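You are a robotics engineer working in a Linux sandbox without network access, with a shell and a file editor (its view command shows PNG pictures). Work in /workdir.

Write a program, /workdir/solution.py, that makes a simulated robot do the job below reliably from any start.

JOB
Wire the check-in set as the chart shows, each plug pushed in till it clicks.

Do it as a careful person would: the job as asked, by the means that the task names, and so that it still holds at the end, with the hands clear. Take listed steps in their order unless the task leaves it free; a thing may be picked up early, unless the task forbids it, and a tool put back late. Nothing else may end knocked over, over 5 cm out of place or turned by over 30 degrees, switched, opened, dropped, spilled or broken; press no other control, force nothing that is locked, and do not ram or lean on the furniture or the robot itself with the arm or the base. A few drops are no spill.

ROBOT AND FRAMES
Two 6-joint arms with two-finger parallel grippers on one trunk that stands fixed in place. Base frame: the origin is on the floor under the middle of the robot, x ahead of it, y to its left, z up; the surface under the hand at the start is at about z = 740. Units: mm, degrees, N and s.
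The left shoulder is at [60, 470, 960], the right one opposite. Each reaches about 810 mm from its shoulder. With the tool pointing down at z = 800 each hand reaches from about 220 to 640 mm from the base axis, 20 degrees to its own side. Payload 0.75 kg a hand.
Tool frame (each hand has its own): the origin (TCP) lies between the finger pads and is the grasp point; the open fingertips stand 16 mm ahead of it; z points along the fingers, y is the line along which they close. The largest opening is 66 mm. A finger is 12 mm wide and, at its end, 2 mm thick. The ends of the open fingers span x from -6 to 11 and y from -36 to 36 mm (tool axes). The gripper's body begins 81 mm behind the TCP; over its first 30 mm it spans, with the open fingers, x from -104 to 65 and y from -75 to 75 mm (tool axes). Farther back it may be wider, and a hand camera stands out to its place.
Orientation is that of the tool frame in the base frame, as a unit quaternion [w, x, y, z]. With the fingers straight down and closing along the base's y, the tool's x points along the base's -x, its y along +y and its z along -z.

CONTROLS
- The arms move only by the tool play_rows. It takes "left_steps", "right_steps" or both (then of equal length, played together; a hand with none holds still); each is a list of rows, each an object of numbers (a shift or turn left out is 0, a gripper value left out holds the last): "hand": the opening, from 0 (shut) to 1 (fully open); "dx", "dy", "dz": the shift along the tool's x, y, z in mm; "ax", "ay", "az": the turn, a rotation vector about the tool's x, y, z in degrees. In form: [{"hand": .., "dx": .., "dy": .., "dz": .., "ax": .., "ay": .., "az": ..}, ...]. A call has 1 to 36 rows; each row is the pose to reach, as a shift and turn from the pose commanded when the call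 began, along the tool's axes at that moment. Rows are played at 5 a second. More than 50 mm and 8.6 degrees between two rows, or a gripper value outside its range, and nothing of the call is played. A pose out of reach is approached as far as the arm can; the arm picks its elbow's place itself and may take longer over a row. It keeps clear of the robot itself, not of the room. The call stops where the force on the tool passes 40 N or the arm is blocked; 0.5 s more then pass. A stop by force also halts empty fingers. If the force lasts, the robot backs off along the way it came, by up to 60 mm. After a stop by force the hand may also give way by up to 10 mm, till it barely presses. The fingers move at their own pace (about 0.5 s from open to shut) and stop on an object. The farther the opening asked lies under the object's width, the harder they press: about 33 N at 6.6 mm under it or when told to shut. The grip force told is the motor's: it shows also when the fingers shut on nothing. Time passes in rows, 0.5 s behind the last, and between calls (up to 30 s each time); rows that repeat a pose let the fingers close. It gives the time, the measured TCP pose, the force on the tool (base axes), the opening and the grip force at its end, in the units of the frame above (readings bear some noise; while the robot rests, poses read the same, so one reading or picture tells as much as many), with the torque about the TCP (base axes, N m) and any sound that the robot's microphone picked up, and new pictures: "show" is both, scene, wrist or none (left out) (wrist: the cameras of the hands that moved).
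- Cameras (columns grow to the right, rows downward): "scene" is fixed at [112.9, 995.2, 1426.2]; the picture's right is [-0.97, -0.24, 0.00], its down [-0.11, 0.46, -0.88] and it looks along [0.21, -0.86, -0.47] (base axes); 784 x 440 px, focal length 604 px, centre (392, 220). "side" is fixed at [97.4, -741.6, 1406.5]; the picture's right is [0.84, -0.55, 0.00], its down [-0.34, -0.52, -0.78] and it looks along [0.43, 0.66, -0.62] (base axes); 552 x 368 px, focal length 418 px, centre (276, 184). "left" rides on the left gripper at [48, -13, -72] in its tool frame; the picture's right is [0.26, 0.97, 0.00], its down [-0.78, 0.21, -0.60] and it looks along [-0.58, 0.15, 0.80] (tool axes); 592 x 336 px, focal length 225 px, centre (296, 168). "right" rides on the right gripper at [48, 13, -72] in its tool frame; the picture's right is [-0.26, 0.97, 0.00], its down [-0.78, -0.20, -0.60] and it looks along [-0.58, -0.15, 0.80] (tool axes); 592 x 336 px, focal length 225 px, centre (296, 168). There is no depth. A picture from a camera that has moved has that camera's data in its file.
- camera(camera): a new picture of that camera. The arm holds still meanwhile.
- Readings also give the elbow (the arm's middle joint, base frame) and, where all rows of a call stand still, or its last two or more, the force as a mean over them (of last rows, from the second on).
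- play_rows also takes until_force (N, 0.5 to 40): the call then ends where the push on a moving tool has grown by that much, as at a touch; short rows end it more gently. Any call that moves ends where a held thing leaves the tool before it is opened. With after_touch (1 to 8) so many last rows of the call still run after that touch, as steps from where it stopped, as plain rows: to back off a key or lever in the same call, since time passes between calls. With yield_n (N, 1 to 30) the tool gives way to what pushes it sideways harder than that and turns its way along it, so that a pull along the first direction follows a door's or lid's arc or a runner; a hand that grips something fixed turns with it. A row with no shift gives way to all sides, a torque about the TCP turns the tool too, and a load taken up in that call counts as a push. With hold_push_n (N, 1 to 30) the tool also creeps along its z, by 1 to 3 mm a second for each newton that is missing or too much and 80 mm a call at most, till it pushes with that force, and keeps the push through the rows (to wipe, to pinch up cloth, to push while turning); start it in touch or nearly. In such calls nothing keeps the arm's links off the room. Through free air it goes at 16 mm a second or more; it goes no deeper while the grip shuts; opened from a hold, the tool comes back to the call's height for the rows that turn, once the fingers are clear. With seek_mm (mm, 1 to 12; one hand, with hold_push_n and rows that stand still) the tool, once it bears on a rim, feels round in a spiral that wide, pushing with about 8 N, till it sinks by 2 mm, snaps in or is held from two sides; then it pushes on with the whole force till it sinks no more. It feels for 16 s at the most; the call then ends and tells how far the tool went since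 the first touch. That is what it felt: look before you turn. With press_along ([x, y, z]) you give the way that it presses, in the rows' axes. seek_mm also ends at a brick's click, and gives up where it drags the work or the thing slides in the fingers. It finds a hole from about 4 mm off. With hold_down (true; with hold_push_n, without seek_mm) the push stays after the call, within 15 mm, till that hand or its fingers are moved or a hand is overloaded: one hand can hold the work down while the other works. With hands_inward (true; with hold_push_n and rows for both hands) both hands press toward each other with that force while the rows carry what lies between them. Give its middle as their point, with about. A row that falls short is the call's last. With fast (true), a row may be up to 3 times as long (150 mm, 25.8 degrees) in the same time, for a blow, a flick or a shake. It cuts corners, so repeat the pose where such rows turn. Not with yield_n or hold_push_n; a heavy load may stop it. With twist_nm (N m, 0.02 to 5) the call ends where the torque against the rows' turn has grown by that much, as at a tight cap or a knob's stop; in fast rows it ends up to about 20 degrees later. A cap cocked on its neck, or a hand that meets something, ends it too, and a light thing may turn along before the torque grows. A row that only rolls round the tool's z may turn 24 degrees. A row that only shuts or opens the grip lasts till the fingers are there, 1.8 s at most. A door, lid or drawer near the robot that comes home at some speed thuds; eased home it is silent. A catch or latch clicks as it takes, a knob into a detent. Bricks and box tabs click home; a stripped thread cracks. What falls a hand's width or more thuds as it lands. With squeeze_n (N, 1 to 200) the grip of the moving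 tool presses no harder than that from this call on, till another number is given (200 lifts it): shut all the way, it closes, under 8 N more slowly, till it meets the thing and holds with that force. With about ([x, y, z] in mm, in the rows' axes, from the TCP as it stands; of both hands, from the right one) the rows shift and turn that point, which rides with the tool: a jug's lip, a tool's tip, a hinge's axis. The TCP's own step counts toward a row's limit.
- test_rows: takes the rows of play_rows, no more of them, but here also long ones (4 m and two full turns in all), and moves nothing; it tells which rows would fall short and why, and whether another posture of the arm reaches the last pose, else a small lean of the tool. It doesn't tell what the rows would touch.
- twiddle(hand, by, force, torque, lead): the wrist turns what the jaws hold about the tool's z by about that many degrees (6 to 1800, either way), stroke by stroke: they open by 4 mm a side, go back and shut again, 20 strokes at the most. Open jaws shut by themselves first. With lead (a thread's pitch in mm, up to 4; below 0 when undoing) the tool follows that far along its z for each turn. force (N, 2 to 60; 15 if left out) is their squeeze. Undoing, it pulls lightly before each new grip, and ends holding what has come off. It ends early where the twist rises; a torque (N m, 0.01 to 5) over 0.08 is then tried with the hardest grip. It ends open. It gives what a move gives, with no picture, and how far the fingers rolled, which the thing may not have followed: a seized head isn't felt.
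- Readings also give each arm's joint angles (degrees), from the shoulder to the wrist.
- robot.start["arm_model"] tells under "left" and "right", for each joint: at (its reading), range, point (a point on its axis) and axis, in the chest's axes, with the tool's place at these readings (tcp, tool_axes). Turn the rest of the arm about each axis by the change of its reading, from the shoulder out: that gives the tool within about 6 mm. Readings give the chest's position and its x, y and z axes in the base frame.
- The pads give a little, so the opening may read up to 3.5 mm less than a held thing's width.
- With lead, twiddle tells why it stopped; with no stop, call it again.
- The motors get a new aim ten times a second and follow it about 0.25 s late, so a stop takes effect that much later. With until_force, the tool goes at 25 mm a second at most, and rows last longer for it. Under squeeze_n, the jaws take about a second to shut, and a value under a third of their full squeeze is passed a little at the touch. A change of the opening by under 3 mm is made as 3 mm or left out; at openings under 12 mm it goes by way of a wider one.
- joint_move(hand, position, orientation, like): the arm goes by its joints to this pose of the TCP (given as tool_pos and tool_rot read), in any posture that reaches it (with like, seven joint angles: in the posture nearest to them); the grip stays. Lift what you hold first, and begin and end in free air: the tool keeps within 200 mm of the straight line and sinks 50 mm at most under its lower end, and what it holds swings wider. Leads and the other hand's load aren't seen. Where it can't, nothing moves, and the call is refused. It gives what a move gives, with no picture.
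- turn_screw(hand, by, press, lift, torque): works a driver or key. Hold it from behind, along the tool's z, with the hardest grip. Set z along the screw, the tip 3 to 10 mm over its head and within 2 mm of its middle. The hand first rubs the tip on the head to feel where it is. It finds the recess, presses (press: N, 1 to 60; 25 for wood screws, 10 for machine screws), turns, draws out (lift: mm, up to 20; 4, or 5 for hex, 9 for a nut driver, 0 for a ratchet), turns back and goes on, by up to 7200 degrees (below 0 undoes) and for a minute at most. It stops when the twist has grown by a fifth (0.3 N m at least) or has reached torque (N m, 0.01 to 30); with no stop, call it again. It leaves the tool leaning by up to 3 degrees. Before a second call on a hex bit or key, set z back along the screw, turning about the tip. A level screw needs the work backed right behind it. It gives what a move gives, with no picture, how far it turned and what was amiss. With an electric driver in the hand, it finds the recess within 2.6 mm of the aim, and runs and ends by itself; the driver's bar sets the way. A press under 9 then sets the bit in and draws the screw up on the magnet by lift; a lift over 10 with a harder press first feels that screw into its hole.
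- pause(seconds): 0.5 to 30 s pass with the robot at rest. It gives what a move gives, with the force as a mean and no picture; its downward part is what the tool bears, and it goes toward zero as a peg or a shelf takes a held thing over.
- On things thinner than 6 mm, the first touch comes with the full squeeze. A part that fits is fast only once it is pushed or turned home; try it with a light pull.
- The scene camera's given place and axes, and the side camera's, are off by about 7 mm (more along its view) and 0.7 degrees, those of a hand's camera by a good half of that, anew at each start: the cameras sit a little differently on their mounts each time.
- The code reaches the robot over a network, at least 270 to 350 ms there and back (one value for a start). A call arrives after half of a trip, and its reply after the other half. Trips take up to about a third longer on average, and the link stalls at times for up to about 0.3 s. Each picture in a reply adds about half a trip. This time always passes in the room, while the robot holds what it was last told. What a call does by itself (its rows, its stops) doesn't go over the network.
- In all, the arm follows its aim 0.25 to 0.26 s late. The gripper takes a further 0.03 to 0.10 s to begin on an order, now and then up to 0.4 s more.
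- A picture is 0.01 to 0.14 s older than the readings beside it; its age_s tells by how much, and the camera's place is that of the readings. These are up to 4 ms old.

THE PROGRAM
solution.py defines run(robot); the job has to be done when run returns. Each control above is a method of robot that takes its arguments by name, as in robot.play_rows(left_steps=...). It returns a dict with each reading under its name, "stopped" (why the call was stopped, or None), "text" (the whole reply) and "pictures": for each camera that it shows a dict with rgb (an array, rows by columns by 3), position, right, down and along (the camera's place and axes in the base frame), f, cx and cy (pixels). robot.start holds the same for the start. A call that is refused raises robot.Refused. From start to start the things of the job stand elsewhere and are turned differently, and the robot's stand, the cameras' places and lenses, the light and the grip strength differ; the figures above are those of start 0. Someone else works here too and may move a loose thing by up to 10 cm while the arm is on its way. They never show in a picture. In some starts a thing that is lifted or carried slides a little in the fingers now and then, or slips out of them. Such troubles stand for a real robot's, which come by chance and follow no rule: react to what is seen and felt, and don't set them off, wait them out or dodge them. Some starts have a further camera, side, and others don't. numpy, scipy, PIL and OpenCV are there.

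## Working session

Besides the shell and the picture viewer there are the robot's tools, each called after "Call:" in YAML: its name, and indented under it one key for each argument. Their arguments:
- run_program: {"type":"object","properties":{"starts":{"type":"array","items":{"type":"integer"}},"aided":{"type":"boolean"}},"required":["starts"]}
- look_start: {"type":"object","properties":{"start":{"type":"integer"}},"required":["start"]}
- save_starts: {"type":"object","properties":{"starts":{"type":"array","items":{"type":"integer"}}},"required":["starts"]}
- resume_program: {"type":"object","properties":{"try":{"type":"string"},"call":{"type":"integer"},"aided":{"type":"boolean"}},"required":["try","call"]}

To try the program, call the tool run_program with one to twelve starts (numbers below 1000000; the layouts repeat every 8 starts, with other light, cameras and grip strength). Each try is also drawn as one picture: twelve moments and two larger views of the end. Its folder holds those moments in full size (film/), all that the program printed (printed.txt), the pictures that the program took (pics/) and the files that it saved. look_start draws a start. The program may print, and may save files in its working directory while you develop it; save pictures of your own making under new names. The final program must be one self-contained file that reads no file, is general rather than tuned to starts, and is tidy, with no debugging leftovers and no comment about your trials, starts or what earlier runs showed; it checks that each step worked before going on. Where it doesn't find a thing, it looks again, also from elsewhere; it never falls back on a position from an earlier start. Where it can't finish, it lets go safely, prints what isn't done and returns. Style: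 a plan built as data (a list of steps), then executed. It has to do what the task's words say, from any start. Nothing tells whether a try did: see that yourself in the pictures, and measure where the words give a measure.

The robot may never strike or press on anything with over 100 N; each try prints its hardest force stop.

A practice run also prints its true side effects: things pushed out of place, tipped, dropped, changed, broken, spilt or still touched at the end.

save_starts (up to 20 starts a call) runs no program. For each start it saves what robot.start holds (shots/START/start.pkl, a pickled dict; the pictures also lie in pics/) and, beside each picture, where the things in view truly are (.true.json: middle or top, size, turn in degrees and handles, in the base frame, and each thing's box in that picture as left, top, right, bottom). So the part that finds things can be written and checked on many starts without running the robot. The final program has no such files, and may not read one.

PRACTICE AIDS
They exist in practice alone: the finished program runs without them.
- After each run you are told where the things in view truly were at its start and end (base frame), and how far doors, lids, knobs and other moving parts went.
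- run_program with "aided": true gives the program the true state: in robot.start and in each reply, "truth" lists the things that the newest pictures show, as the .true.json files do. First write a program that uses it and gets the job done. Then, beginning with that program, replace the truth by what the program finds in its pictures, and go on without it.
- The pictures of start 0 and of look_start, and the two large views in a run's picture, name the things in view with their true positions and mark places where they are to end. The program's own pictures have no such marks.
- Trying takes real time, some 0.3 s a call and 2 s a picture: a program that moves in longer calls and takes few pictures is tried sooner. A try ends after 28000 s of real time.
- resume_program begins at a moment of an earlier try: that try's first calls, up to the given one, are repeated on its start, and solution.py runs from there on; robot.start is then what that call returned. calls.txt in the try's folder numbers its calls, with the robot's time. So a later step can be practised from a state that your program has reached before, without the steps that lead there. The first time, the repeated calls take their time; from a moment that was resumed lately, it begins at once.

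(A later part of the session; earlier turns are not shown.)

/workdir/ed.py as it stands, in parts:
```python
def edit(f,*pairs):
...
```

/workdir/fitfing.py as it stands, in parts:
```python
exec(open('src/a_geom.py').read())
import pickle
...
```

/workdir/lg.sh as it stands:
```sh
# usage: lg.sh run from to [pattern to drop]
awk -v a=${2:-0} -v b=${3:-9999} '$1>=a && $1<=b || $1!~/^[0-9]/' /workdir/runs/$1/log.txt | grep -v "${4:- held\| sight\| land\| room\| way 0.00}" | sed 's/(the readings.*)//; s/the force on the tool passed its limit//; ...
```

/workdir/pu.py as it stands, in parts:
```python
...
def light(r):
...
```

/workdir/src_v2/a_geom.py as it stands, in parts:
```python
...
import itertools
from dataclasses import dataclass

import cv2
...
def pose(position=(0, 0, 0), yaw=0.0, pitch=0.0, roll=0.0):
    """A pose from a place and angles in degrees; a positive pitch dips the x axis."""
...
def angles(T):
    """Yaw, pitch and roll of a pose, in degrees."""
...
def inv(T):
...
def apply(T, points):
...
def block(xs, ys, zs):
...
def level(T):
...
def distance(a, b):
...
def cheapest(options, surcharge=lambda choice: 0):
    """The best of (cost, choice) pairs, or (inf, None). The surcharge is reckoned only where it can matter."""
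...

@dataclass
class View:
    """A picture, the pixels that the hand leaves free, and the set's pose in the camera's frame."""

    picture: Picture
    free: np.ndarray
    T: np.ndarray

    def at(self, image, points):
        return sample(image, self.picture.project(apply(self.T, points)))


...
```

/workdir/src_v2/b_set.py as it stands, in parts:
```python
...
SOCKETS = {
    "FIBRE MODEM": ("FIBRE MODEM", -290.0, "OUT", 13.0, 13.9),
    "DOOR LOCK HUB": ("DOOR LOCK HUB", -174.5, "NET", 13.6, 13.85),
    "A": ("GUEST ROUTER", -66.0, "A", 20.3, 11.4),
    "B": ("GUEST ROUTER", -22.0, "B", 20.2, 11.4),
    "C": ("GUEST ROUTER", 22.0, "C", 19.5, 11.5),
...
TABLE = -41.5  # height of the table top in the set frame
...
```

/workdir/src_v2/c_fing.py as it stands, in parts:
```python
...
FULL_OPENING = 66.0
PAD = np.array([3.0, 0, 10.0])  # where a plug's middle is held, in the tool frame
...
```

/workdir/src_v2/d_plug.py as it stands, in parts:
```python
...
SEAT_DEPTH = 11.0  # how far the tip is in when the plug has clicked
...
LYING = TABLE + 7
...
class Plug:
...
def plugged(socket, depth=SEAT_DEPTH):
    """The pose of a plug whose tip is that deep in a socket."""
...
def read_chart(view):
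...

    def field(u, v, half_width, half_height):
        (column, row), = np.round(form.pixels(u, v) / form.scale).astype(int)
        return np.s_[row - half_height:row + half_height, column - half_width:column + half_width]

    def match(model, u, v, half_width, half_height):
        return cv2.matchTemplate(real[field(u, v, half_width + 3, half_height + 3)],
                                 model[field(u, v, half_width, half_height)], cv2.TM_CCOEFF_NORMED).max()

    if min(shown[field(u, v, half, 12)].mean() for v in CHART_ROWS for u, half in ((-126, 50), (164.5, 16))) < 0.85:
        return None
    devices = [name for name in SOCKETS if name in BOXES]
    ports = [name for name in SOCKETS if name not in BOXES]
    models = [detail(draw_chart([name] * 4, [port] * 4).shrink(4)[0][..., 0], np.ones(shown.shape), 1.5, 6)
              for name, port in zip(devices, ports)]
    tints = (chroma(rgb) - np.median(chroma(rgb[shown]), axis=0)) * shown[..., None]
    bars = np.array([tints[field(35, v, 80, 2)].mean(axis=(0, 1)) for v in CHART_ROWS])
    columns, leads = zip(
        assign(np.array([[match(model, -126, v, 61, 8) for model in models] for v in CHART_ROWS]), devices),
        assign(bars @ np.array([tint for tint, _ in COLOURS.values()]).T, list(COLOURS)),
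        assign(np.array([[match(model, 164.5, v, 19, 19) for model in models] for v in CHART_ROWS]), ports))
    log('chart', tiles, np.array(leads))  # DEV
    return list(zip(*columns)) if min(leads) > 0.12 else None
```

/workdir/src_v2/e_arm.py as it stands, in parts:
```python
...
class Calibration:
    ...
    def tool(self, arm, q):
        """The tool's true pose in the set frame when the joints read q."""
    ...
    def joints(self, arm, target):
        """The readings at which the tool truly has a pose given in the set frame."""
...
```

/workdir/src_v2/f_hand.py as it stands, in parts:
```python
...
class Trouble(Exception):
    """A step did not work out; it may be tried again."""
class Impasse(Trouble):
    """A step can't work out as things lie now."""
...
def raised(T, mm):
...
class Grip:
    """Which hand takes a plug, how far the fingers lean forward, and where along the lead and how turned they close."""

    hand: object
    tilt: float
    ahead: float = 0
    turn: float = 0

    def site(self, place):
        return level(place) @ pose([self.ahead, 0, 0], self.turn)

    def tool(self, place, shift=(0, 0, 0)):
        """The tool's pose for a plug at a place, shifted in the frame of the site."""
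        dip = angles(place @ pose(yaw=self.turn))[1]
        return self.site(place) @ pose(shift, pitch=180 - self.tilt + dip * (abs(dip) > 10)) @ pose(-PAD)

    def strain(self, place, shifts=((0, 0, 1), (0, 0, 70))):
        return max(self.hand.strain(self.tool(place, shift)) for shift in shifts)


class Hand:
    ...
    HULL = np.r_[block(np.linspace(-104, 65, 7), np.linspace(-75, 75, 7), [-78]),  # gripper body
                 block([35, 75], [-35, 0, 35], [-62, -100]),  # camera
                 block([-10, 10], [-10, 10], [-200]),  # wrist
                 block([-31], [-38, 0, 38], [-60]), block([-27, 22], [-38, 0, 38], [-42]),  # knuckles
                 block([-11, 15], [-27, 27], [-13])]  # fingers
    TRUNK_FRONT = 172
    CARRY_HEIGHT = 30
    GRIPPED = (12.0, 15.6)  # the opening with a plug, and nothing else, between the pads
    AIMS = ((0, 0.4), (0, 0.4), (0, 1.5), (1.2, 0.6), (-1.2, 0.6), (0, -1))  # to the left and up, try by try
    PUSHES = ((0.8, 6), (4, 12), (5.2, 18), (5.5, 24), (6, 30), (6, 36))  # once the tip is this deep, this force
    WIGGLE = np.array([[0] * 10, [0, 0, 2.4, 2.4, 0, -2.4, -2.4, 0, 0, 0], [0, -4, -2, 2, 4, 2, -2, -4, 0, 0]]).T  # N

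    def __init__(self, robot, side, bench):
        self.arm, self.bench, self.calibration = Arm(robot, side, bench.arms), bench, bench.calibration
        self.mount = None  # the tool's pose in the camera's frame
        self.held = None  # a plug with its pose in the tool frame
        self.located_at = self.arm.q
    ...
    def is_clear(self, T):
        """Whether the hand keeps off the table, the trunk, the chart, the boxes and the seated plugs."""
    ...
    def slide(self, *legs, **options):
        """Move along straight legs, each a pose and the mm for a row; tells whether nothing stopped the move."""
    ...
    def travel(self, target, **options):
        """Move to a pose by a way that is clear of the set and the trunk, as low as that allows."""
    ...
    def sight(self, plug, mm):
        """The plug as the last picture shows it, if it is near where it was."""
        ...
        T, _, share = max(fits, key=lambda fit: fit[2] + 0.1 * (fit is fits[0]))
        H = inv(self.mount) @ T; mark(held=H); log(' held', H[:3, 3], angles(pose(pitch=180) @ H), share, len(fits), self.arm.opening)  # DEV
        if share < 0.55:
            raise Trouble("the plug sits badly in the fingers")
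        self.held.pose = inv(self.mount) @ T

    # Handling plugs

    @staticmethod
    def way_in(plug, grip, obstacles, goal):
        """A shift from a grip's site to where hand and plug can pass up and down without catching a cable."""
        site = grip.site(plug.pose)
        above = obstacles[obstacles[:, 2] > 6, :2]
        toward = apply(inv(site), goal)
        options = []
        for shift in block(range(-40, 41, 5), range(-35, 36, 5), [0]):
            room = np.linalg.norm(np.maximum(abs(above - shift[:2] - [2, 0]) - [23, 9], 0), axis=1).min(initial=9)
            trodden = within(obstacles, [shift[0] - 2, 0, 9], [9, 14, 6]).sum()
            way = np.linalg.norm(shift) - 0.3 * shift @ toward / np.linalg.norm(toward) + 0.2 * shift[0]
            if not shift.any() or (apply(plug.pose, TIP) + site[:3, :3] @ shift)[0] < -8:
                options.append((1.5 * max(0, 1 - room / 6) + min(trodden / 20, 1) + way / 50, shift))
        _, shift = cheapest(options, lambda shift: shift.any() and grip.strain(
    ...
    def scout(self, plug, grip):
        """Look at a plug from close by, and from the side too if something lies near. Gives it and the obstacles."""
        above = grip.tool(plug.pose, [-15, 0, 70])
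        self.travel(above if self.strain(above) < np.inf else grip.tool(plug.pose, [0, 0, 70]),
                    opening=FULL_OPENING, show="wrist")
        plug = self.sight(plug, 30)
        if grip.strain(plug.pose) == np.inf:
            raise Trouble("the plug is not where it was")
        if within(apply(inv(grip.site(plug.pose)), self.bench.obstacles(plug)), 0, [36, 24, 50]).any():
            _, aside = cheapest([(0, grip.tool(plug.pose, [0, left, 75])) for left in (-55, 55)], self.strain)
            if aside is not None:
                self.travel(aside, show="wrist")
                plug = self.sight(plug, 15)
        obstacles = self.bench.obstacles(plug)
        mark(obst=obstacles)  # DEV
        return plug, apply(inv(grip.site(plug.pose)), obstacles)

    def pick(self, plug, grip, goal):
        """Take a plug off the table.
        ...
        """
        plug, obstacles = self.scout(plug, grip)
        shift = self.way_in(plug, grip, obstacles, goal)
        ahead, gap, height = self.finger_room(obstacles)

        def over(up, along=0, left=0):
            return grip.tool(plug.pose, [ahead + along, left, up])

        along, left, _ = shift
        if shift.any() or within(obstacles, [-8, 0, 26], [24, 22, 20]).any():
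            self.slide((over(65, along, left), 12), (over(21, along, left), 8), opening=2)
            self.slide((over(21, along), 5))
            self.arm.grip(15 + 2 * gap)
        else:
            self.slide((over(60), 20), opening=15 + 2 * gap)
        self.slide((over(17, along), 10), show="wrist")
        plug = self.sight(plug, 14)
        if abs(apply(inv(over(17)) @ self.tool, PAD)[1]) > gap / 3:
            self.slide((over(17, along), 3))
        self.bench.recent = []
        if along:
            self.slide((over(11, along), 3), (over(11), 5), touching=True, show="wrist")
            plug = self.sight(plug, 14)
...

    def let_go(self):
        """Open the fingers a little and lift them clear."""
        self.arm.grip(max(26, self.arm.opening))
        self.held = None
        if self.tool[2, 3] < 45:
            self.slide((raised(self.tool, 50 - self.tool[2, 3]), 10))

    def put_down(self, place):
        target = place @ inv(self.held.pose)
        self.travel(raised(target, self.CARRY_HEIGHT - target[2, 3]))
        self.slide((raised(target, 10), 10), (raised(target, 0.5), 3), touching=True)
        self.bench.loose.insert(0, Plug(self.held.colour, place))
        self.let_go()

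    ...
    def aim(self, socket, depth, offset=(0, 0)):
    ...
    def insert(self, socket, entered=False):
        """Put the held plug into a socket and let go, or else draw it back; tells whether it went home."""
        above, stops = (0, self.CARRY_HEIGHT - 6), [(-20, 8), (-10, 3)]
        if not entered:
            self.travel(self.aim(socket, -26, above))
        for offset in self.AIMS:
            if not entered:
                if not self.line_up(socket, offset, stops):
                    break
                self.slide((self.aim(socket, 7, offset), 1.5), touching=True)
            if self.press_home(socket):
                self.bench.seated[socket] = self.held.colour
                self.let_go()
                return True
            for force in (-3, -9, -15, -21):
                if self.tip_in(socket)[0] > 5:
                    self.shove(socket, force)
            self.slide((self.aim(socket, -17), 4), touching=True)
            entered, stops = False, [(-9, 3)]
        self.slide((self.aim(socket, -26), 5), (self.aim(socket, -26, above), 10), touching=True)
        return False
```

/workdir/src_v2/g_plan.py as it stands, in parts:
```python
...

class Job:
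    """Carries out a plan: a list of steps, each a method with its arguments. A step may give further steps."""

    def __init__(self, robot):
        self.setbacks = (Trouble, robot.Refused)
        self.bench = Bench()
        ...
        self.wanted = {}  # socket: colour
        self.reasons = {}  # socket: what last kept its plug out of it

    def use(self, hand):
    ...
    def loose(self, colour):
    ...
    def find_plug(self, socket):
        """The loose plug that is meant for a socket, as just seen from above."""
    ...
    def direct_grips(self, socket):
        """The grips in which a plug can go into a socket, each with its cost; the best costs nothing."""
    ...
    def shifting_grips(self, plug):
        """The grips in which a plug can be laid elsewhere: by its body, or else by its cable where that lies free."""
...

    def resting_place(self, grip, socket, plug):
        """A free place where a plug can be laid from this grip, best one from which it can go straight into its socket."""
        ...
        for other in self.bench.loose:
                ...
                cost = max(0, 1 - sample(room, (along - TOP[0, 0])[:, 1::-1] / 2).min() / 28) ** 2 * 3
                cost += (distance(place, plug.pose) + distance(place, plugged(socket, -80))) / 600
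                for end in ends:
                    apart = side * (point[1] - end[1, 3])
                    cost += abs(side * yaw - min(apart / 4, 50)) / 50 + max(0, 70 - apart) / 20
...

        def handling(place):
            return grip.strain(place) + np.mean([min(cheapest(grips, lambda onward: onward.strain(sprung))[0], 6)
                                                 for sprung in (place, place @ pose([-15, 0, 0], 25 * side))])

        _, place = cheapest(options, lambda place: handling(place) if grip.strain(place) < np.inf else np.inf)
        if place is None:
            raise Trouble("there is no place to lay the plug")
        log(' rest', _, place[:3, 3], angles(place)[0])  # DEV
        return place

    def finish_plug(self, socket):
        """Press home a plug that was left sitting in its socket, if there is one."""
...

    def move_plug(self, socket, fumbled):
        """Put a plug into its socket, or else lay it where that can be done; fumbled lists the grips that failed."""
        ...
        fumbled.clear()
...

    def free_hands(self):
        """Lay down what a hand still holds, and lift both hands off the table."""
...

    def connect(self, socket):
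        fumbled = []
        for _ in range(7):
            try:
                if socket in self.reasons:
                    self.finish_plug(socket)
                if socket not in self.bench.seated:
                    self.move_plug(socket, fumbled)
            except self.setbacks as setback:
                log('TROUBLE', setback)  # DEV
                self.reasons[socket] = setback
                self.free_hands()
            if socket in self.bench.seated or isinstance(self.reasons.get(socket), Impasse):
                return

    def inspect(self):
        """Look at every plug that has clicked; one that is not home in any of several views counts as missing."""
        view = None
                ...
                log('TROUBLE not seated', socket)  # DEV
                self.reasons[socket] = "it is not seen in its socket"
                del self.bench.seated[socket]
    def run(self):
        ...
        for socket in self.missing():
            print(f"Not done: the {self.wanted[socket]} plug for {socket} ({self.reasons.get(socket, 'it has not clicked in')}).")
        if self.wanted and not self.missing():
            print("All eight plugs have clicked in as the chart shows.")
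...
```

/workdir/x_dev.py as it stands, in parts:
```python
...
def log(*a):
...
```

View /workdir/v/a.png

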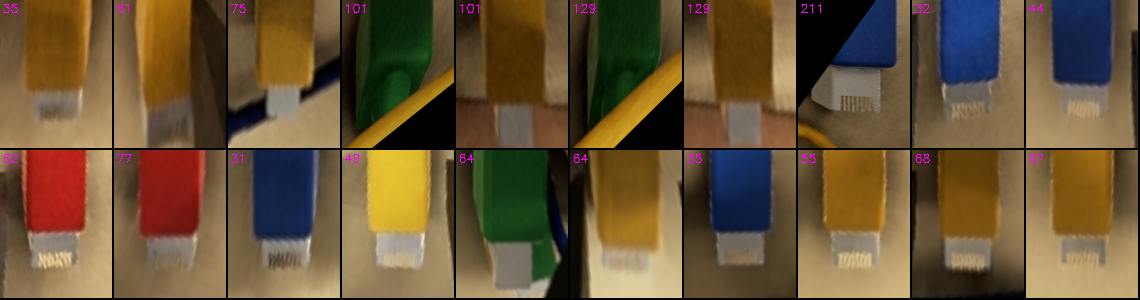

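```bash
cd /workdir && cat > /tmp/e.py <<'E'
import sys; sys.path.insert(0,'/workdir')
from ed import edit
edit('a_geom.py',("from dataclasses import dataclass\n","from dataclasses import dataclass, field, replace\n"))
edit('d_plug.py',("    def field(u, v,","    def cell(u, v,"),("real[field(u","real[cell(u"),("model[field(u","model[cell(u"),("shown[field(u","shown[cell(u"),("tints[field(35","tints[cell(35"))
edit('f_hand.py',
("    turn: float = 0\n","    turn: float = 0\n    roll: float = 0\n"),
("""        return self.site(place) @ pose(shift, pitch=180 - self.tilt + dip * (abs(dip) > 10)) @ pose(-PAD)
""","""        lean = pose(pitch=180 - self.tilt + dip * (abs(dip) > 10))
        return self.site(place) @ pose(shift, roll=self.roll) @ lean @ pose(-PAD)
"""),
("""        if grip.strain(plug.pose) == np.inf:
            raise Trouble("the plug is not where it was")
""","""        cost, grip.tilt = cheapest([(abs(change), grip.tilt + change) for change in range(-3, 22, 3)],
                                   lambda tilt: replace(grip, tilt=tilt).strain(plug.pose))
        if cost == np.inf:
            raise Trouble("the plug can't be taken as it lies")
"""),
("        along, left, _ = shift\n","        (along, left, _), opening = shift, (8 if grip.ahead else 15) + 2 * gap\n"),
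("self.arm.grip(15 + 2 * gap)","self.arm.grip(opening)"),("opening=15 + 2 * gap)","opening=opening)"),
("        self.arm.grip(max(26, self.arm.opening))\n","        self.arm.grip(min(self.arm.opening + 13, FULL_OPENING))\n"),
("    AIMS = (","    ON_ITS_SIDE = 13.4  # a plug is a little thinner from top to bottom\n    AIMS = ("),
("        for offset in self.AIMS:\n","        for offset in self.AIMS[:2] if self.arm.opening < self.ON_ITS_SIDE else self.AIMS:\n"),
("def strain(self, place, shifts=((0, 0, 1), (0, 0, 70))):","def strain(self, place, shifts=((0, 0, 1), (0, 0, 70))):"))
edit('g_plan.py',
('class Job:','''@dataclass
class Record:
    """What has gone wrong so far with the plug for one socket."""

    setback: Exception = None
    fumbled: list = field(default_factory=list)  # where along the lead grips have failed since the last good one
    misfits: list = field(default_factory=list)  # each time it would not go in: whether it felt as if on its side
    way: int = 1  # the way it was last rolled


class Job:'''),
("        self.reasons = {}  # socket: what last kept its plug out of it\n","        self.records = {socket: Record() for socket in SOCKETS}\n"),
("    def resting_place(self, grip, socket, plug):","    def resting_place(self, grip, socket, plug):"),
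("""                cost += (distance(place, plug.pose) + distance(place, plugged(socket, -80))) / 600
""","""                cost += (distance(place, plug.pose) + distance(place, plugged(socket, -80))) / 600
                cost += 2 * (distance(place, plug.pose) < 20)
"""),
("        def handling(place):","        if place is None:\n            raise","""        def handling(place):
            \"\"\"Once it is let go, the cable may pull the plug back and turn it.\"\"\"
            if grip.strain(place) == np.inf:
                return np.inf
            lies = (place, place @ pose([-15, 0, 0], 25 * side), pose(place[:3, 3], angles(plug.pose)[0] + 20 * side))
            return grip.strain(place) + np.mean([min(cheapest(grips, lambda onward: onward.strain(lie))[0], 6)
                                                 for lie in lies])

        _, place = cheapest(options, handling)
"""),
("    def move_plug(self","    def free_hands","""    def move_plug(self, socket, record):
        \"\"\"Put a plug into its socket, or else lay it where that can be done.\"\"\"
        plug, direct = self.find_plug(socket), self.direct_grips(socket)
        _, grip = cheapest(direct + self.shifting_grips(plug),
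                           lambda grip: self.doubtful_strain(grip, plug) + 2.8 * record.fumbled.count(grip.ahead))
        if grip is None:
            raise Impasse("the plug lies out of reach")
        place = None if any(grip is other for _, other in direct) else self.resting_place(grip, socket, plug)
        log(socket, plug, 'direct' if place is None else 'shift', _, grip.ahead, grip.turn, grip.hand.arm.side, grip.tilt)  # DEV
        hand = self.use(grip.hand)
        record.fumbled.append(grip.ahead)
        hand.pick(plug, grip, (plugged(socket) if place is None else place)[:3, 3])
        record.fumbled.clear()
        if place is not None:
            hand.put_down(place)
        elif not hand.insert(socket):
            thin, lined_up = hand.arm.opening < hand.ON_ITS_SIDE, hand.is_clear(hand.aim(socket, SEAT_DEPTH))
            grip = Grip(hand, angles(pose(pitch=180) @ hand.held.pose)[1])
            hand.put_down(self.resting_place(grip, socket, Plug(plug.colour, plugged(socket, -80))))
            record.misfits += [thin] * lined_up
            if lined_up and (thin or len(record.misfits) > 1):
                record.way *= 1 if record.misfits[-2:] == [False, True] else -1
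                self.roll_plug(socket, record.way)

    def roll_plug(self, socket, way):
        \"\"\"Roll a plug onto its next face by twisting the cable right behind it.\"\"\"
        plug = self.find_plug(socket)
        _, grip = cheapest([(abs(tilt - 5) / 30, Grip(hand, tilt, -24, roll=-22 * way))
                            for hand in self.hands for tilt in range(-25, 36, 10)],
                           lambda grip: self.doubtful_strain(grip, plug))
        if grip is None:
            raise Trouble("the plug can't be rolled where it lies")
        log('NOTE roll', way, plug, grip.hand.arm.side, grip.tilt)  # DEV
        place = self.resting_place(replace(grip, roll=42 * way), socket, plug)
        self.use(grip.hand).pick(plug, grip, place[:3, 3])
        grip.hand.put_down(place @ pose([0, 0, 5], roll=64 * way))

"""),
("    def resting_place(","""    @staticmethod
    def doubtful_strain(grip, plug):
        \"\"\"The strain of a grip if the plug turns out to lie a little nearer to the boxes.\"\"\"
        return grip.strain(pose([3, 0, 0]) @ plug.pose)

    def resting_place("""),
("    def connect(self","    def inspect","""    def connect(self, socket):
        record = self.records[socket]
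        for _ in range(8):
            try:
                if record.setback:
                    self.finish_plug(socket)
                record.setback = None
                if socket not in self.bench.seated:
                    self.move_plug(socket, record)
            except self.setbacks as setback:
                log('TROUBLE', setback)  # DEV
                record.setback = setback
                self.free_hands()
            if socket in self.bench.seated or isinstance(record.setback, Impasse):
                return

"""),
('self.reasons[socket] = "it is not seen in its socket"','self.records[socket].setback = Trouble("it is not seen in its socket")'),
("""            print(f"Not done: the {self.wanted[socket]} plug for {socket} ({self.reasons.get(socket, 'it has not clicked in')}).")
""","""            reason = self.records[socket].setback or "it has not clicked in"
            print(f"Not done: the {self.wanted[socket]} plug for {socket} ({reason}).")
"""))
edit('f_hand.py',("self.bench.loose.insert(0, Plug(self.held.colour, place))","self.bench.loose.insert(0, Plug(self.held.colour, level(place)))"))
E
python3 /tmp/e.py && sed -i 's/record.misfits += \[thin\] \* lined_up/record.misfits += [thin] if lined_up else []/' src/g_plan.py && cat > x_e3.py <<'E'

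def pr(self):
    if getattr(self,'once',0): return
    self.once=1
    def roll(s,w):
        try: self.roll_plug(s,w)
        except Trouble as t: log('TROUBLE',t); self.free_hands()
    return [(roll,'B',1),(self.connect,'B'),(roll,'FIBRE MODEM',-1),(self.connect,'FIBRE MODEM'),(roll,'CARD WRITER',-1),(self.connect,'CARD WRITER')]
Job.plan_round=pr
Job.missing=lambda self:[]
E
sh build.sh x_e3.py
```

```text
(no output)
```

Call:
run_program:
  starts: [1,2]
  aided: true

```text
start 1: the program ran to its end; ended at 281 s after 87 calls; force stops 0; side effects: none; picture: runs/017_start1/film.png
truly, at the start (base frame, mm): blue lead middle [286.0, 25.0, 743.0]; blue plug middle [404.0, 85.0, 747.0], turned -83.0 degrees; blue plug middle [415.0, -5.0, 747.0], turned -83.0 degrees; red lead middle [357.0, 224.0, 743.0]; red plug middle [470.0, 293.0, 747.0], turned -79.0 degrees; red plug middle [488.0, 204.0, 747.0], turned -79.0 degrees; yellow lead middle [310.0, -289.0, 743.0]; yellow plug middle [420.0, -214.0, 747.0], turned -76.0 degrees; yellow plug middle [442.0, -302.0, 747.0], turned -76.0 degrees; green lead middle [339.0, -98.0, 743.0]; green plug middle [471.0, -86.0, 747.0], turned -105.0 degrees; green plug middle [448.0, -173.0, 747.0], turned -105.0 degrees
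truly, at the end (base frame, mm): blue lead middle [414.0, 157.0, 763.0]; blue plug middle [525.0, 287.0, 783.0], turned -92.0 degrees; blue plug middle [515.0, 20.0, 782.0], turned -93.0 degrees; red lead middle [357.0, 224.0, 743.0]; red plug middle [470.0, 293.0, 747.0], turned -79.0 degrees; red plug middle [488.0, 204.0, 747.0], turned -79.0 degrees; yellow lead middle [310.0, -289.0, 743.0]; yellow plug middle [420.0, -214.0, 747.0], turned -76.0 degrees; yellow plug middle [442.0, -302.0, 747.0], turned -76.0 degrees; green lead middle [373.0, -209.0, 753.0]; green plug middle [474.0, -88.0, 747.0], turned -66.0 degrees; green plug middle [505.0, -292.0, 782.0], turned -92.0 degrees
31 TROUBLE there is no place to lay the plug
49 TROUBLE there is no place to lay the plug
69 TROUBLE there is no place to lay the plug
All eight plugs have clicked in as the chart shows.

start 2: the program ran to its end; ended at 287 s after 92 calls; force stops 0; side effects: none; picture: runs/017_start2/film.png
truly, at the start (base frame, mm): blue lead middle [330.0, 134.0, 738.0]; blue plug middle [447.0, 197.0, 742.0], turned -81.0 degrees; blue plug middle [461.0, 108.0, 742.0], turned -81.0 degrees; red lead middle [317.0, 275.0, 738.0]; red plug middle [436.0, 332.0, 742.0], turned -84.0 degrees; red plug middle [445.0, 242.0, 742.0], turned -84.0 degrees; yellow lead middle [371.0, -271.0, 738.0]; yellow plug middle [439.0, -157.0, 742.0], turned -50.0 degrees; yellow plug middle [496.0, -226.0, 742.0], turned -50.0 degrees; green lead middle [353.0, -106.0, 738.0]; green plug middle [429.0, 3.0, 742.0], turned -55.0 degrees; green plug middle [481.0, -71.0, 742.0], turned -55.0 degrees
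truly, at the end (base frame, mm): blue lead middle [401.0, 194.0, 757.0]; blue plug middle [492.0, 338.0, 777.0], turned -84.0 degrees; blue plug middle [520.0, 72.0, 778.0], turned -85.0 degrees; red lead middle [317.0, 275.0, 738.0]; red plug middle [436.0, 332.0, 742.0], turned -84.0 degrees; red plug middle [445.0, 242.0, 742.0], turned -84.0 degrees; yellow lead middle [371.0, -271.0, 738.0]; yellow plug middle [439.0, -157.0, 742.0], turned -50.0 degrees; yellow plug middle [496.0, -226.0, 742.0], turned -50.0 degrees; green lead middle [396.0, -171.0, 749.0]; green plug middle [430.0, 1.0, 742.0], turned -35.0 degrees; green plug middle [552.0, -239.0, 778.0], turned -84.0 degrees
30 TROUBLE there is no place to lay the plug
54 TROUBLE there is no place to lay the plug
74 TROUBLE the plug can't be rolled where it lies
All eight plugs have clicked in as the chart shows.
```

```bash
cd /workdir && for r in 017_start1 017_start2; do sh lg.sh $r 27 9999 ' held\| sight\| land\| room\| way\|lined\|None$\| seat' | cut -c1-100| head -40; done
```

```text
30 blue[-128.1 82.8 -34.7][10 -1 10] blue[-113.2 -5.9 -34.6][ 9 0 -7] red[-69.8 293.4 -34.5][13 1 -4
31 NOTE roll 1 blue[-113.1 -5.8 -34.7][9 1 1] left 5
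31 TROUBLE there is no place to lay the plug
32 B blue[-113. -5.7 -34.9][10 1 1] direct 0.00 0 0 left 27
37 opening 13.90
45 push 12 [12.3 0.6 0.8] [-17.6, 6.0, 4.0] snap
49 NOTE roll -1 blue[-108.4 106.9 -34.7][24 3 1] left 15
49 TROUBLE there is no place to lay the plug
50 FIBRE MODEM blue[-108.3 106.8 -34.8][24 1 -4] direct 0.00 0 0 left 18
55 opening 13.90
64 push 18 [12.1 0.5 -0.6] [-21.8, 2.1, 3.8] snap
69 NOTE roll -1 green[ -73.9 -171.8 -34.8][-12 1 0] right 5
69 TROUBLE there is no place to lay the plug
70 CARD WRITER green[ -73.9 -171.8 -34.9][-13 1 0] direct 0.00 0 0 right 22
75 opening 13.90
83 push 12 [11.9 -0.1 -0.1] [-16.0, -2.4, 3.8] snap
cpu 28
29 blue[-70.2 64.3 -34.7][-8 9 16] blue[-73.5 154.6 -34.9][ 0 0 -6] red[-71.2 290. -34.5][-2 2 -5] r
30 NOTE roll 1 blue[-69.2 64.5 -34.8][ 3 4 -2] left 15
30 TROUBLE there is no place to lay the plug
31 B blue[-68.8 64.5 -35. ][ 3 4 -1] direct 0.00 0 0 left 27
36 opening 13.90
50 push 12 [14.5 0.6 -1.5] [-14.3, 2.6, 0.7] snap
54 NOTE roll -1 blue[-72.8 154.7 -34.7][14 4 -5] left 25
54 TROUBLE there is no place to lay the plug
55 FIBRE MODEM blue[-72.5 154.2 -34.7][15 4 -4] direct 0.00 0 0 left 27
60 opening 13.90
69 push 18 [13.7 -0. -1.5] [-13.5, -1.6, -1.6] snap
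74 TROUBLE the plug can't be rolled where it lies
75 CARD WRITER green[ -67. -115.7 -35.1][29 1 -4] direct 0.07 0 0 right 27
80 opening 13.90
88 push 12 [12.5 -0.2 0. ] [-18.8, -5.9, 2.2] snap
cpu 24
```

```bash
cd /workdir && cat > /tmp/e.py <<'E'
import sys; sys.path.insert(0,'/workdir')
from ed import edit
edit('f_hand.py',("        return level(place) @ pose([self.ahead, 0, 0], self.turn)\n","        return level(place) @ pose([self.ahead, 0, abs(self.roll) / 12], self.turn)\n"))
edit('g_plan.py',
("        _, grip = cheapest([(abs(tilt - 5)","    def free_hands","""        _, grip = cheapest([(abs(tilt - 10) / 50 + roll / 50, Grip(hand, tilt, -22, roll=-roll * way))
                            for hand in self.hands for tilt in range(-20, 31, 10) for roll in (18, 30, 42)],
                           lambda grip: self.doubtful_strain(grip, plug)
                           + min(replace(grip, roll=grip.roll + 62 * way).strain(plug.pose), 3))
        if grip is None:
            raise Trouble("the plug can't be rolled where it lies")
        log('NOTE roll', way, plug, grip.hand.arm.side, grip.tilt, grip.roll)  # DEV
        place = self.resting_place(replace(grip, roll=grip.roll + 62 * way), socket, plug)
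        self.use(grip.hand).pick(plug, grip, place[:3, 3])
        grip.hand.put_down(place @ pose([0, 0, 4], roll=62 * way))

"""))
E
python3 /tmp/e.py && sh build.sh x_e3.py
```

```text
(no output)
```

Call:
run_program:
  starts: [1]
  aided: true

```text
start 1: the program ran to its end; ended at 277 s after 86 calls; force stops 0; side effects: none; picture: runs/018_start1/film.png
truly, at the start (base frame, mm): blue lead middle [286.0, 25.0, 743.0]; blue plug middle [404.0, 85.0, 747.0], turned -83.0 degrees; blue plug middle [415.0, -5.0, 747.0], turned -83.0 degrees; red lead middle [357.0, 224.0, 743.0]; red plug middle [470.0, 293.0, 747.0], turned -79.0 degrees; red plug middle [488.0, 204.0, 747.0], turned -79.0 degrees; yellow lead middle [310.0, -289.0, 743.0]; yellow plug middle [420.0, -214.0, 747.0], turned -76.0 degrees; yellow plug middle [442.0, -302.0, 747.0], turned -76.0 degrees; green lead middle [339.0, -98.0, 743.0]; green plug middle [471.0, -86.0, 747.0], turned -105.0 degrees; green plug middle [448.0, -173.0, 747.0], turned -105.0 degrees
truly, at the end (base frame, mm): blue lead middle [414.0, 157.0, 762.0]; blue plug middle [523.0, 287.0, 782.0], turned -93.0 degrees; blue plug middle [516.0, 20.0, 782.0], turned -92.0 degrees; red lead middle [357.0, 224.0, 743.0]; red plug middle [470.0, 293.0, 747.0], turned -79.0 degrees; red plug middle [488.0, 204.0, 747.0], turned -79.0 degrees; yellow lead middle [310.0, -289.0, 743.0]; yellow plug middle [420.0, -214.0, 747.0], turned -76.0 degrees; yellow plug middle [442.0, -302.0, 747.0], turned -76.0 degrees; green lead middle [373.0, -210.0, 754.0]; green plug middle [474.0, -88.0, 747.0], turned -66.0 degrees; green plug middle [504.0, -292.0, 783.0], turned -92.0 degrees
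31 TROUBLE there is no place to lay the plug
49 TROUBLE there is no place to lay the plug
68 TROUBLE there is no clear way
All eight plugs have clicked in as the chart shows.
```

```bash
cd /workdir && for r in 018_start1; do sh lg.sh $r 31 9999 ' held\| sight\| land\| room\| way\|lined\|None$\| seat' | cut -c1-100| head -50; done
```

```text
31 NOTE roll 1 blue[-113.1 -5.8 -34.8][9 1 1] left 10 -18
31 TROUBLE there is no place to lay the plug
32 B blue[-113. -5.9 -35.1][9 1 0] direct 0.00 0 0 left 27
37 opening 13.90
45 push 12 [12. 0.5 0.4] [-10.4, -2.2, 3.1] snap
49 NOTE roll -1 blue[-109.5 106.5 -34.7][25 3 2] left 10 18
49 TROUBLE there is no place to lay the plug
50 FIBRE MODEM blue[-109.5 106.2 -34.8][24 1 -4] direct 0.00 0 0 left 18
55 opening 13.90
63 push 12 [10.1 0.1 -0.5] [-13.8, 2.5, 2.1] snap
68 NOTE roll -1 green[ -74. -171.8 -34.6][-13 0 -1] right 30 30
68 rest 0.45 [ -55. -160. -34.5] -10.00
69 CARD WRITER green[ -73.8 -171.8 -34.7][-13 1 0] direct 0.00 0 0 right 22
74 opening 13.90
82 push 12 [11.9 -0.2 0.7] [-19.1, -3.1, 3.7] snap
cpu 27
```

```bash
cd /workdir && cat > off.py <<'E'
from pu import *
import dev
def job(r):
    L=light(r)
    class R: start=L[0][2]; Refused=KeyError
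    J=Job(R); J.bench.calibration.set_pose=[k['S'] for n,k,o in L if 'S' in k][-1]; return J
if __name__=='__main__':
  J=job('018_start1'); h=J.hands[0]
  for P in (pose([-113,-6,LYING],9),pose([-110,106,LYING],25),pose([-110,290,LYING],0)):
    for tilt in (-10,0,10,20,30):
        row=[]
        for roll in (-44,-38,-31,-20,0,20,31,38,44):
            g=Grip(h,tilt,-22,roll=roll); T=g.tool(P,[0,0,1]); row.append('%5.1f%s'%(h.arm.chain.strain(h.calibration.joints(h.arm,T)),' ' if h.is_clear(T) else 'c'))
        print(tilt,*row, (apply(T,h.HULL)[:,2]-TABLE).min().round(),h.HULL[apply(T,h.HULL)[:,2].argmin()])
E
python3 off.py
```

```text
-10   0.0c   0.0    0.0    0.0    inf    inf    inf    infc   infc 7.0 [-11. -27. -13.]
0   0.1    0.1    0.0    0.0    0.2    inf    inf    inf    inf  9.0 [ 15. -27. -13.]
10   0.7c   1.0    0.5    0.0    0.0    inf    inf    inf    infc 8.0 [ 15. -27. -13.]
20   infc   inf    inf    0.0    0.0    inf    inf    inf    infc 4.0 [ 65. -75. -78.]
30   0.2c   1.4c   0.5    0.0    0.0    inf    inf    infc   infc -8.0 [ 65. -75. -78.]
-10   0.0c   0.0    0.0    0.0    0.0c   0.4c   infc   infc   infc 7.0 [-11. -27. -13.]
0   0.2    0.5    0.6    0.0    0.0    0.0c   infc   infc   infc 9.0 [ 15. -27. -13.]
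10   0.9c   inf    inf    0.2    0.0    0.0    infc   infc   infc 8.0 [ 15. -27. -13.]
20   0.4c   0.5    inf    0.2    0.0    0.0    inf    inf    infc 4.0 [ 65. -75. -78.]
30   0.0c   0.2c   inf    0.0    0.0    0.0    0.6    infc   infc -8.0 [ 65. -75. -78.]
-10   0.0c   0.0    0.0    0.0    0.0    0.0    0.0    0.0    0.0c 7.0 [-11. -27. -13.]
0   0.0    0.0    0.0    0.0    0.0    0.0    0.0    0.0    0.0  9.0 [ 15. -27. -13.]
10   0.0c   0.0    0.0    0.2    0.0    0.0    0.0    0.0    0.0c 8.0 [ 15. -27. -13.]
20   0.0c   0.0    0.1    0.9    0.5    0.0    0.0    0.0    0.0c 4.0 [ 65. -75. -78.]
30   0.0c   0.0c   0.0    1.0    0.4    0.0    0.0    0.0c   0.0c -8.0 [ 65. -75. -78.]
```

```bash
cd /workdir && cat > /tmp/e.py <<'E'
import sys; sys.path.insert(0,'/workdir')
from ed import edit
edit('f_hand.py',("pose([self.ahead, 0, abs(self.roll) / 12], self.turn)","pose([self.ahead, 0, 0], self.turn)"),
("    roll: float = 0\n",""),
("""        lean = pose(pitch=180 - self.tilt + dip * (abs(dip) > 10))
        return self.site(place) @ pose(shift, roll=self.roll) @ lean @ pose(-PAD)
""","""        return self.site(place) @ pose(shift, pitch=180 - self.tilt + dip * (abs(dip) > 10)) @ pose(-PAD)
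"""),
("    def let_go(self):",'''    def tip_over(self, plug, grip, way):
        """Roll a lying plug onto its next face by drawing the shut fingertips across its top."""
        plug, _ = self.scout(plug, grip)
        self.slide((grip.tool(plug.pose, [0, 0, 26]), 10), opening=26, show="wrist")
        plug = self.sight(plug, 14)
        self.arm.grip(1)
        self.bench.recent = []
        self.slide(*((grip.tool(plug.pose, [0, way * left, up]), 2.5) for left, up in ((1, 20), (1, 9), (18, 8), (20, 26))),
                   touching=True)
        self.let_go()

    def let_go(self):'''))
edit('g_plan.py',
("    def roll_plug(","    def free_hands","""    def roll_plug(self, socket, way):
        plug = self.find_plug(socket)
        _, grip = cheapest([(cost, grip) for cost, grip in self.shifting_grips(plug) if not grip.ahead and not grip.turn],
                           lambda grip: self.doubtful_strain(grip, plug))
        if grip is None:
            raise Trouble("the plug can't be rolled where it lies")
        log('NOTE roll', way, plug, grip.hand.arm.side, grip.tilt)  # DEV
        self.use(grip.hand).tip_over(plug, grip, way)

"""))
E
python3 /tmp/e.py && sh build.sh x_e3.py
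```

```text
(no output)
```

Call:
run_program:
  starts: [1]
  aided: true

```text
start 1: the program ran to its end; ended at 331 s after 108 calls; force stops 0; side effects: none; picture: runs/019_start1/film.png
truly, at the start (base frame, mm): blue lead middle [286.0, 25.0, 743.0]; blue plug middle [404.0, 85.0, 747.0], turned -83.0 degrees; blue plug middle [415.0, -5.0, 747.0], turned -83.0 degrees; red lead middle [357.0, 224.0, 743.0]; red plug middle [470.0, 293.0, 747.0], turned -79.0 degrees; red plug middle [488.0, 204.0, 747.0], turned -79.0 degrees; yellow lead middle [310.0, -289.0, 743.0]; yellow plug middle [420.0, -214.0, 747.0], turned -76.0 degrees; yellow plug middle [442.0, -302.0, 747.0], turned -76.0 degrees; green lead middle [339.0, -98.0, 743.0]; green plug middle [471.0, -86.0, 747.0], turned -105.0 degrees; green plug middle [448.0, -173.0, 747.0], turned -105.0 degrees
truly, at the end (base frame, mm): blue lead middle [415.0, 157.0, 763.0]; blue plug middle [525.0, 287.0, 782.0], turned -92.0 degrees; blue plug middle [516.0, 20.0, 782.0], turned -93.0 degrees; red lead middle [357.0, 224.0, 743.0]; red plug middle [470.0, 293.0, 747.0], turned -79.0 degrees; red plug middle [488.0, 204.0, 747.0], turned -79.0 degrees; yellow lead middle [310.0, -289.0, 743.0]; yellow plug middle [420.0, -215.0, 747.0], turned -76.0 degrees; yellow plug middle [442.0, -302.0, 747.0], turned -76.0 degrees; green lead middle [373.0, -209.0, 753.0]; green plug middle [474.0, -88.0, 747.0], turned -66.0 degrees; green plug middle [505.0, -292.0, 782.0], turned -92.0 degrees
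All eight plugs have clicked in as the chart shows.
```

```bash
cd /workdir && for r in 019_start1; do sh lg.sh $r 31 9999 ' held\| sight\| land\| room\| way [0-9]\|lined\|None$\| seat\| rest' | cut -c1-80| head -60; done
```

```text
31 NOTE roll 1 blue[-113.1 -5.7 -34.7][9 1 1] left 25
38 B blue[-111.9 -4.5 -35.9][11 1 1] direct 0.00 0 0 left 27
43 opening 14.00
51 push 12 [11.9 0.5 1.1] [-10.2, -3.5, 3.0] snap
55 NOTE roll -1 blue[-108. 108.6 -34.7][25 2 1] left 15
62 FIBRE MODEM blue[-106. 113. -34.7][27 2 -4] direct 0.00 0 0 left 18
67 opening 13.90
76 push 18 [11.6 1. -0. ] [-23.2, 4.5, 0.9] snap
81 NOTE roll -1 green[ -73.9 -171.8 -34.9][-12 1 0] right 15
88 CARD WRITER green[ -77.6 -184.6 -34.6][-16 1 0] direct 0.00 0 0 right 22
96 opening 13.90
104 push 12 [11.7 -0.6 0.2] [-14.6, -0.6, 2.6] snap
cpu 22
```

```bash
cd /workdir && python3 - <<'E'
from pu import *
L=light('019_start1')
for a in (31,55,81):
  for i in range(a,a+7):
    n,k,o=L[i]; h='left' if 'left_steps' in k else 'right'
    print(i,len(k[h+'_steps']),o[h+'_tool_pos'],o[h+'_opening'],end=' | ')
  print()
E
```

```text
31 16 [375.6, -11.5, 856.9] 65.6 | 32 9 [391.1, -13.4, 825.3] 65.6 | 33 6 [407.5, -11.6, 781.2] 25.6 | 34 3 [407.9, -10.4, 781.2] 0.0 | 35 24 [405.6, 8.9, 781.8] 0.0 | 36 3 [405.7, 9.1, 781.9] 13.0 | 37 6 [407.4, 8.2, 832.4] 13.0 | 
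55 9 [364.7, 79.8, 858.7] 65.9 | 56 9 [404.9, 95.7, 828.9] 65.9 | 57 6 [419.0, 105.2, 781.2] 25.9 | 58 3 [419.6, 105.0, 781.4] 0.0 | 59 24 [426.6, 83.9, 780.7] 0.0 | 60 3 [426.6, 82.1, 782.9] 13.0 | 61 6 [426.4, 81.7, 830.3] 13.0 | 
81 14 [408.1, -166.6, 859.2] 65.7 | 82 7 [427.7, -164.4, 826.7] 65.7 | 83 6 [443.2, -167.9, 784.1] 25.7 | 84 3 [444.4, -167.3, 784.3] 0.0 | 85 24 [436.4, -187.6, 782.3] 0.0 | 86 3 [436.1, -188.0, 782.2] 13.0 | 87 7 [437.0, -187.8, 833.9] 13.0 | 
```

```bash
cd /workdir && sed -n 34,37p runs/019_start1/calls.txt | cut -c1-120; cat > solution.py <<'E'
import numpy as np, cv2
from scipy.spatial.transform import Rotation
def run(robot):
    w,x,y,z=robot.start['left_tool_rot']; R=Rotation.from_quat([x,y,z,w]).as_matrix(); ims=[]
    for dy,dz in ((1,-8),(0,-6),(0,-4),(5,0),(5,0),(5,0),(5,0),(5,0),(0,10),(0,15)):
        d=R.T@[0,0,dz]+[0,dy,0]
        o=robot.play_rows(left_steps=[dict(zip(('dx','dy','dz'),(d*k).tolist())) for k in (.33,.66,1,1)],show='wrist')
        print(o['left_tool_pos'],o['left_wrist_force']); ims.append(cv2.resize(np.asarray(o['pictures']['left']['rgb'])[60:200,236:356,::-1],None,fx=2,fy=2))
    cv2.imwrite('m.png',np.vstack([np.hstack(ims[:5]),np.hstack(ims[5:])]))
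E
```

```text
34 140.4 s play_rows
35 146.2 s play_rows
36 147.9 s play_rows
37 150.1 s play_rows
```

Call:
resume_program:
  try: "019_start1"
  call: 34
  aided: true

```text
start 1: the program ran to its end; ended at 159 s after 10 calls; force stops 0; side effects: none; picture: runs/020_start1/film.png
truly, at the start (base frame, mm): blue lead middle [286.0, 25.0, 743.0]; blue plug middle [404.0, 85.0, 747.0], turned -83.0 degrees; blue plug middle [415.0, -5.0, 747.0], turned -83.0 degrees; red lead middle [357.0, 224.0, 743.0]; red plug middle [470.0, 293.0, 747.0], turned -79.0 degrees; red plug middle [488.0, 204.0, 747.0], turned -79.0 degrees; yellow lead middle [310.0, -289.0, 743.0]; yellow plug middle [420.0, -214.0, 747.0], turned -76.0 degrees; yellow plug middle [442.0, -302.0, 747.0], turned -76.0 degrees; green lead middle [339.0, -98.0, 743.0]; green plug middle [471.0, -86.0, 747.0], turned -105.0 degrees; green plug middle [448.0, -173.0, 747.0], turned -105.0 degrees
truly, at the end (base frame, mm): blue lead middle [285.0, 29.0, 743.0]; blue plug middle [404.0, 85.0, 747.0], turned -83.0 degrees; blue plug middle [412.0, 17.0, 747.0], turned -78.0 degrees; red lead middle [357.0, 224.0, 743.0]; red plug middle [470.0, 293.0, 747.0], turned -79.0 degrees; red plug middle [488.0, 204.0, 747.0], turned -79.0 degrees; yellow lead middle [310.0, -289.0, 743.0]; yellow plug middle [420.0, -214.0, 747.0], turned -76.0 degrees; yellow plug middle [442.0, -302.0, 747.0], turned -76.0 degrees; green lead middle [339.0, -98.0, 743.0]; green plug middle [471.0, -86.0, 747.0], turned -105.0 degrees; green plug middle [448.0, -173.0, 747.0], turned -105.0 degrees; wiring chart middle [797.0, -12.0, 933.0], turned -92.0 degrees
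[408.2, -10.6, 774.5] [-4.7, 6.7, 3.1]
[408.6, -11.0, 770.6] [-7.2, 9.9, 5.6]
[409.4, -11.8, 770.7] [-6.6, 9.0, 7.4]
[409.8, -12.3, 770.6] [4.2, -9.3, 5.6]
[408.9, -10.9, 770.9] [5.5, -13.4, 3.7]
[407.6, -7.2, 770.9] [5.8, -12.8, 4.6]
[406.4, -2.8, 770.8] [6.0, -12.1, 3.8]
[405.4, 1.9, 770.7] [5.4, -12.8, 4.1]
[404.7, 8.2, 770.9] [4.0, -11.6, -1.4]
[405.6, 16.4, 776.1] [6.5, -9.3, -5.3]
```

View /workdir/runs/020_start1/m.png

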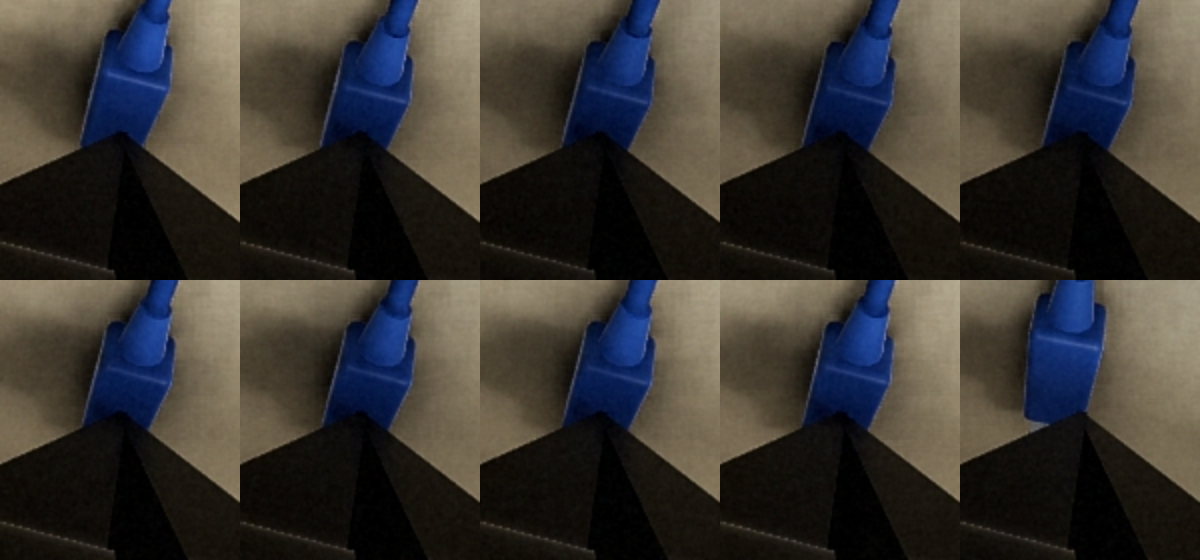

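```bash
cd /workdir && cat > /tmp/e.py <<'E'
import sys; sys.path.insert(0,'/workdir')
from ed import edit
edit('f_hand.py',("    def tip_over(","    def let_go(self):",""))
edit('g_plan.py',
("    def roll_plug(","    def free_hands",'''    def roll_plug(self, socket, way):
        """Roll a plug onto its next face: take the cable right behind it, twist that and let go over the table."""
        def strain(option):
            grip, place = option
            return self.doubtful_strain(grip, plug) + grip.hand.strain(place @ inv(lying) @ grip.tool(lying, [0, 0, -4]))

        plug = self.find_plug(socket)
        lying = level(plug.pose)
        _, best = cheapest([(z / 20 + np.hypot(x, y) / 60, (Grip(hand, tilt, -22), pose([x, y, z]) @ lying @ pose(roll=64 * way)))
                            for x, y, z in block([0, -30, -60], range(-60, 61, 30), [30, 40, 50])
                            for hand in self.hands for tilt in range(-20, 31, 10)], strain)
        if best is None:
            raise Trouble("the plug can't be rolled where it lies")
        grip, place = best
        log('NOTE roll', way, plug, grip.hand.arm.side, grip.tilt, place[:3, 3])  # DEV
        self.use(grip.hand).pick(plug, grip, place[:3, 3])
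        grip.hand.travel(raised(place, 3) @ inv(lying) @ grip.tool(lying))
        grip.hand.let_go(place)

'''))
edit('f_hand.py',
("    def let_go(self):","    def put_down",'''    def let_go(self, place=None):
        """Open the fingers a little and lift them clear; the plug comes to lie at or under the place."""
        self.arm.grip(min(self.arm.opening + 13, FULL_OPENING))
        if place is not None:
            self.bench.loose.insert(0, Plug(self.held.colour, raised(level(place), LYING - place[2, 3])))
        self.held = None
        clear = self.tool @ pose([0, 0, -16 if abs(self.tool[2, 1]) > 0.5 else 0])
        self.slide((clear, 6), (raised(clear, max(50 - clear[2, 3], 0)), 10))

'''),
("""        self.bench.loose.insert(0, Plug(self.held.colour, level(place)))
        self.let_go()
""","        self.let_go(place)\n"))
E
python3 /tmp/e.py && sh build.sh x_e3.py
```

```text
(no output)
```

Call:
run_program:
  starts: [1]
  aided: true

```text
start 1: the program ran to its end; ended at 420 s after 135 calls; force stops 0; side effects: none; picture: runs/021_start1/film.png
truly, at the start (base frame, mm): blue lead middle [286.0, 25.0, 743.0]; blue plug middle [404.0, 85.0, 747.0], turned -83.0 degrees; blue plug middle [415.0, -5.0, 747.0], turned -83.0 degrees; red lead middle [357.0, 224.0, 743.0]; red plug middle [470.0, 293.0, 747.0], turned -79.0 degrees; red plug middle [488.0, 204.0, 747.0], turned -79.0 degrees; yellow lead middle [310.0, -289.0, 743.0]; yellow plug middle [420.0, -214.0, 747.0], turned -76.0 degrees; yellow plug middle [442.0, -302.0, 747.0], turned -76.0 degrees; green lead middle [339.0, -98.0, 743.0]; green plug middle [471.0, -86.0, 747.0], turned -105.0 degrees; green plug middle [448.0, -173.0, 747.0], turned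 -105.0 degrees
truly, at the end (base frame, mm): blue lead middle [414.0, 158.0, 763.0]; blue plug middle [525.0, 287.0, 782.0], turned -92.0 degrees; blue plug middle [514.0, 20.0, 782.0], turned -93.0 degrees; red lead middle [357.0, 224.0, 743.0]; red plug middle [470.0, 293.0, 747.0], turned -79.0 degrees; red plug middle [488.0, 204.0, 747.0], turned -79.0 degrees; yellow lead middle [317.0, -281.0, 743.0]; yellow plug middle [433.0, -203.0, 747.0], turned -71.0 degrees; yellow plug middle [442.0, -302.0, 747.0], turned -76.0 degrees; green lead middle [372.0, -209.0, 753.0]; green plug middle [473.0, -88.0, 747.0], turned -67.0 degrees; green plug middle [504.0, -292.0, 782.0], turned -92.0 degrees
109 TROUBLE the fingers don't hold the plug alone
All eight plugs have clicked in as the chart shows.
```

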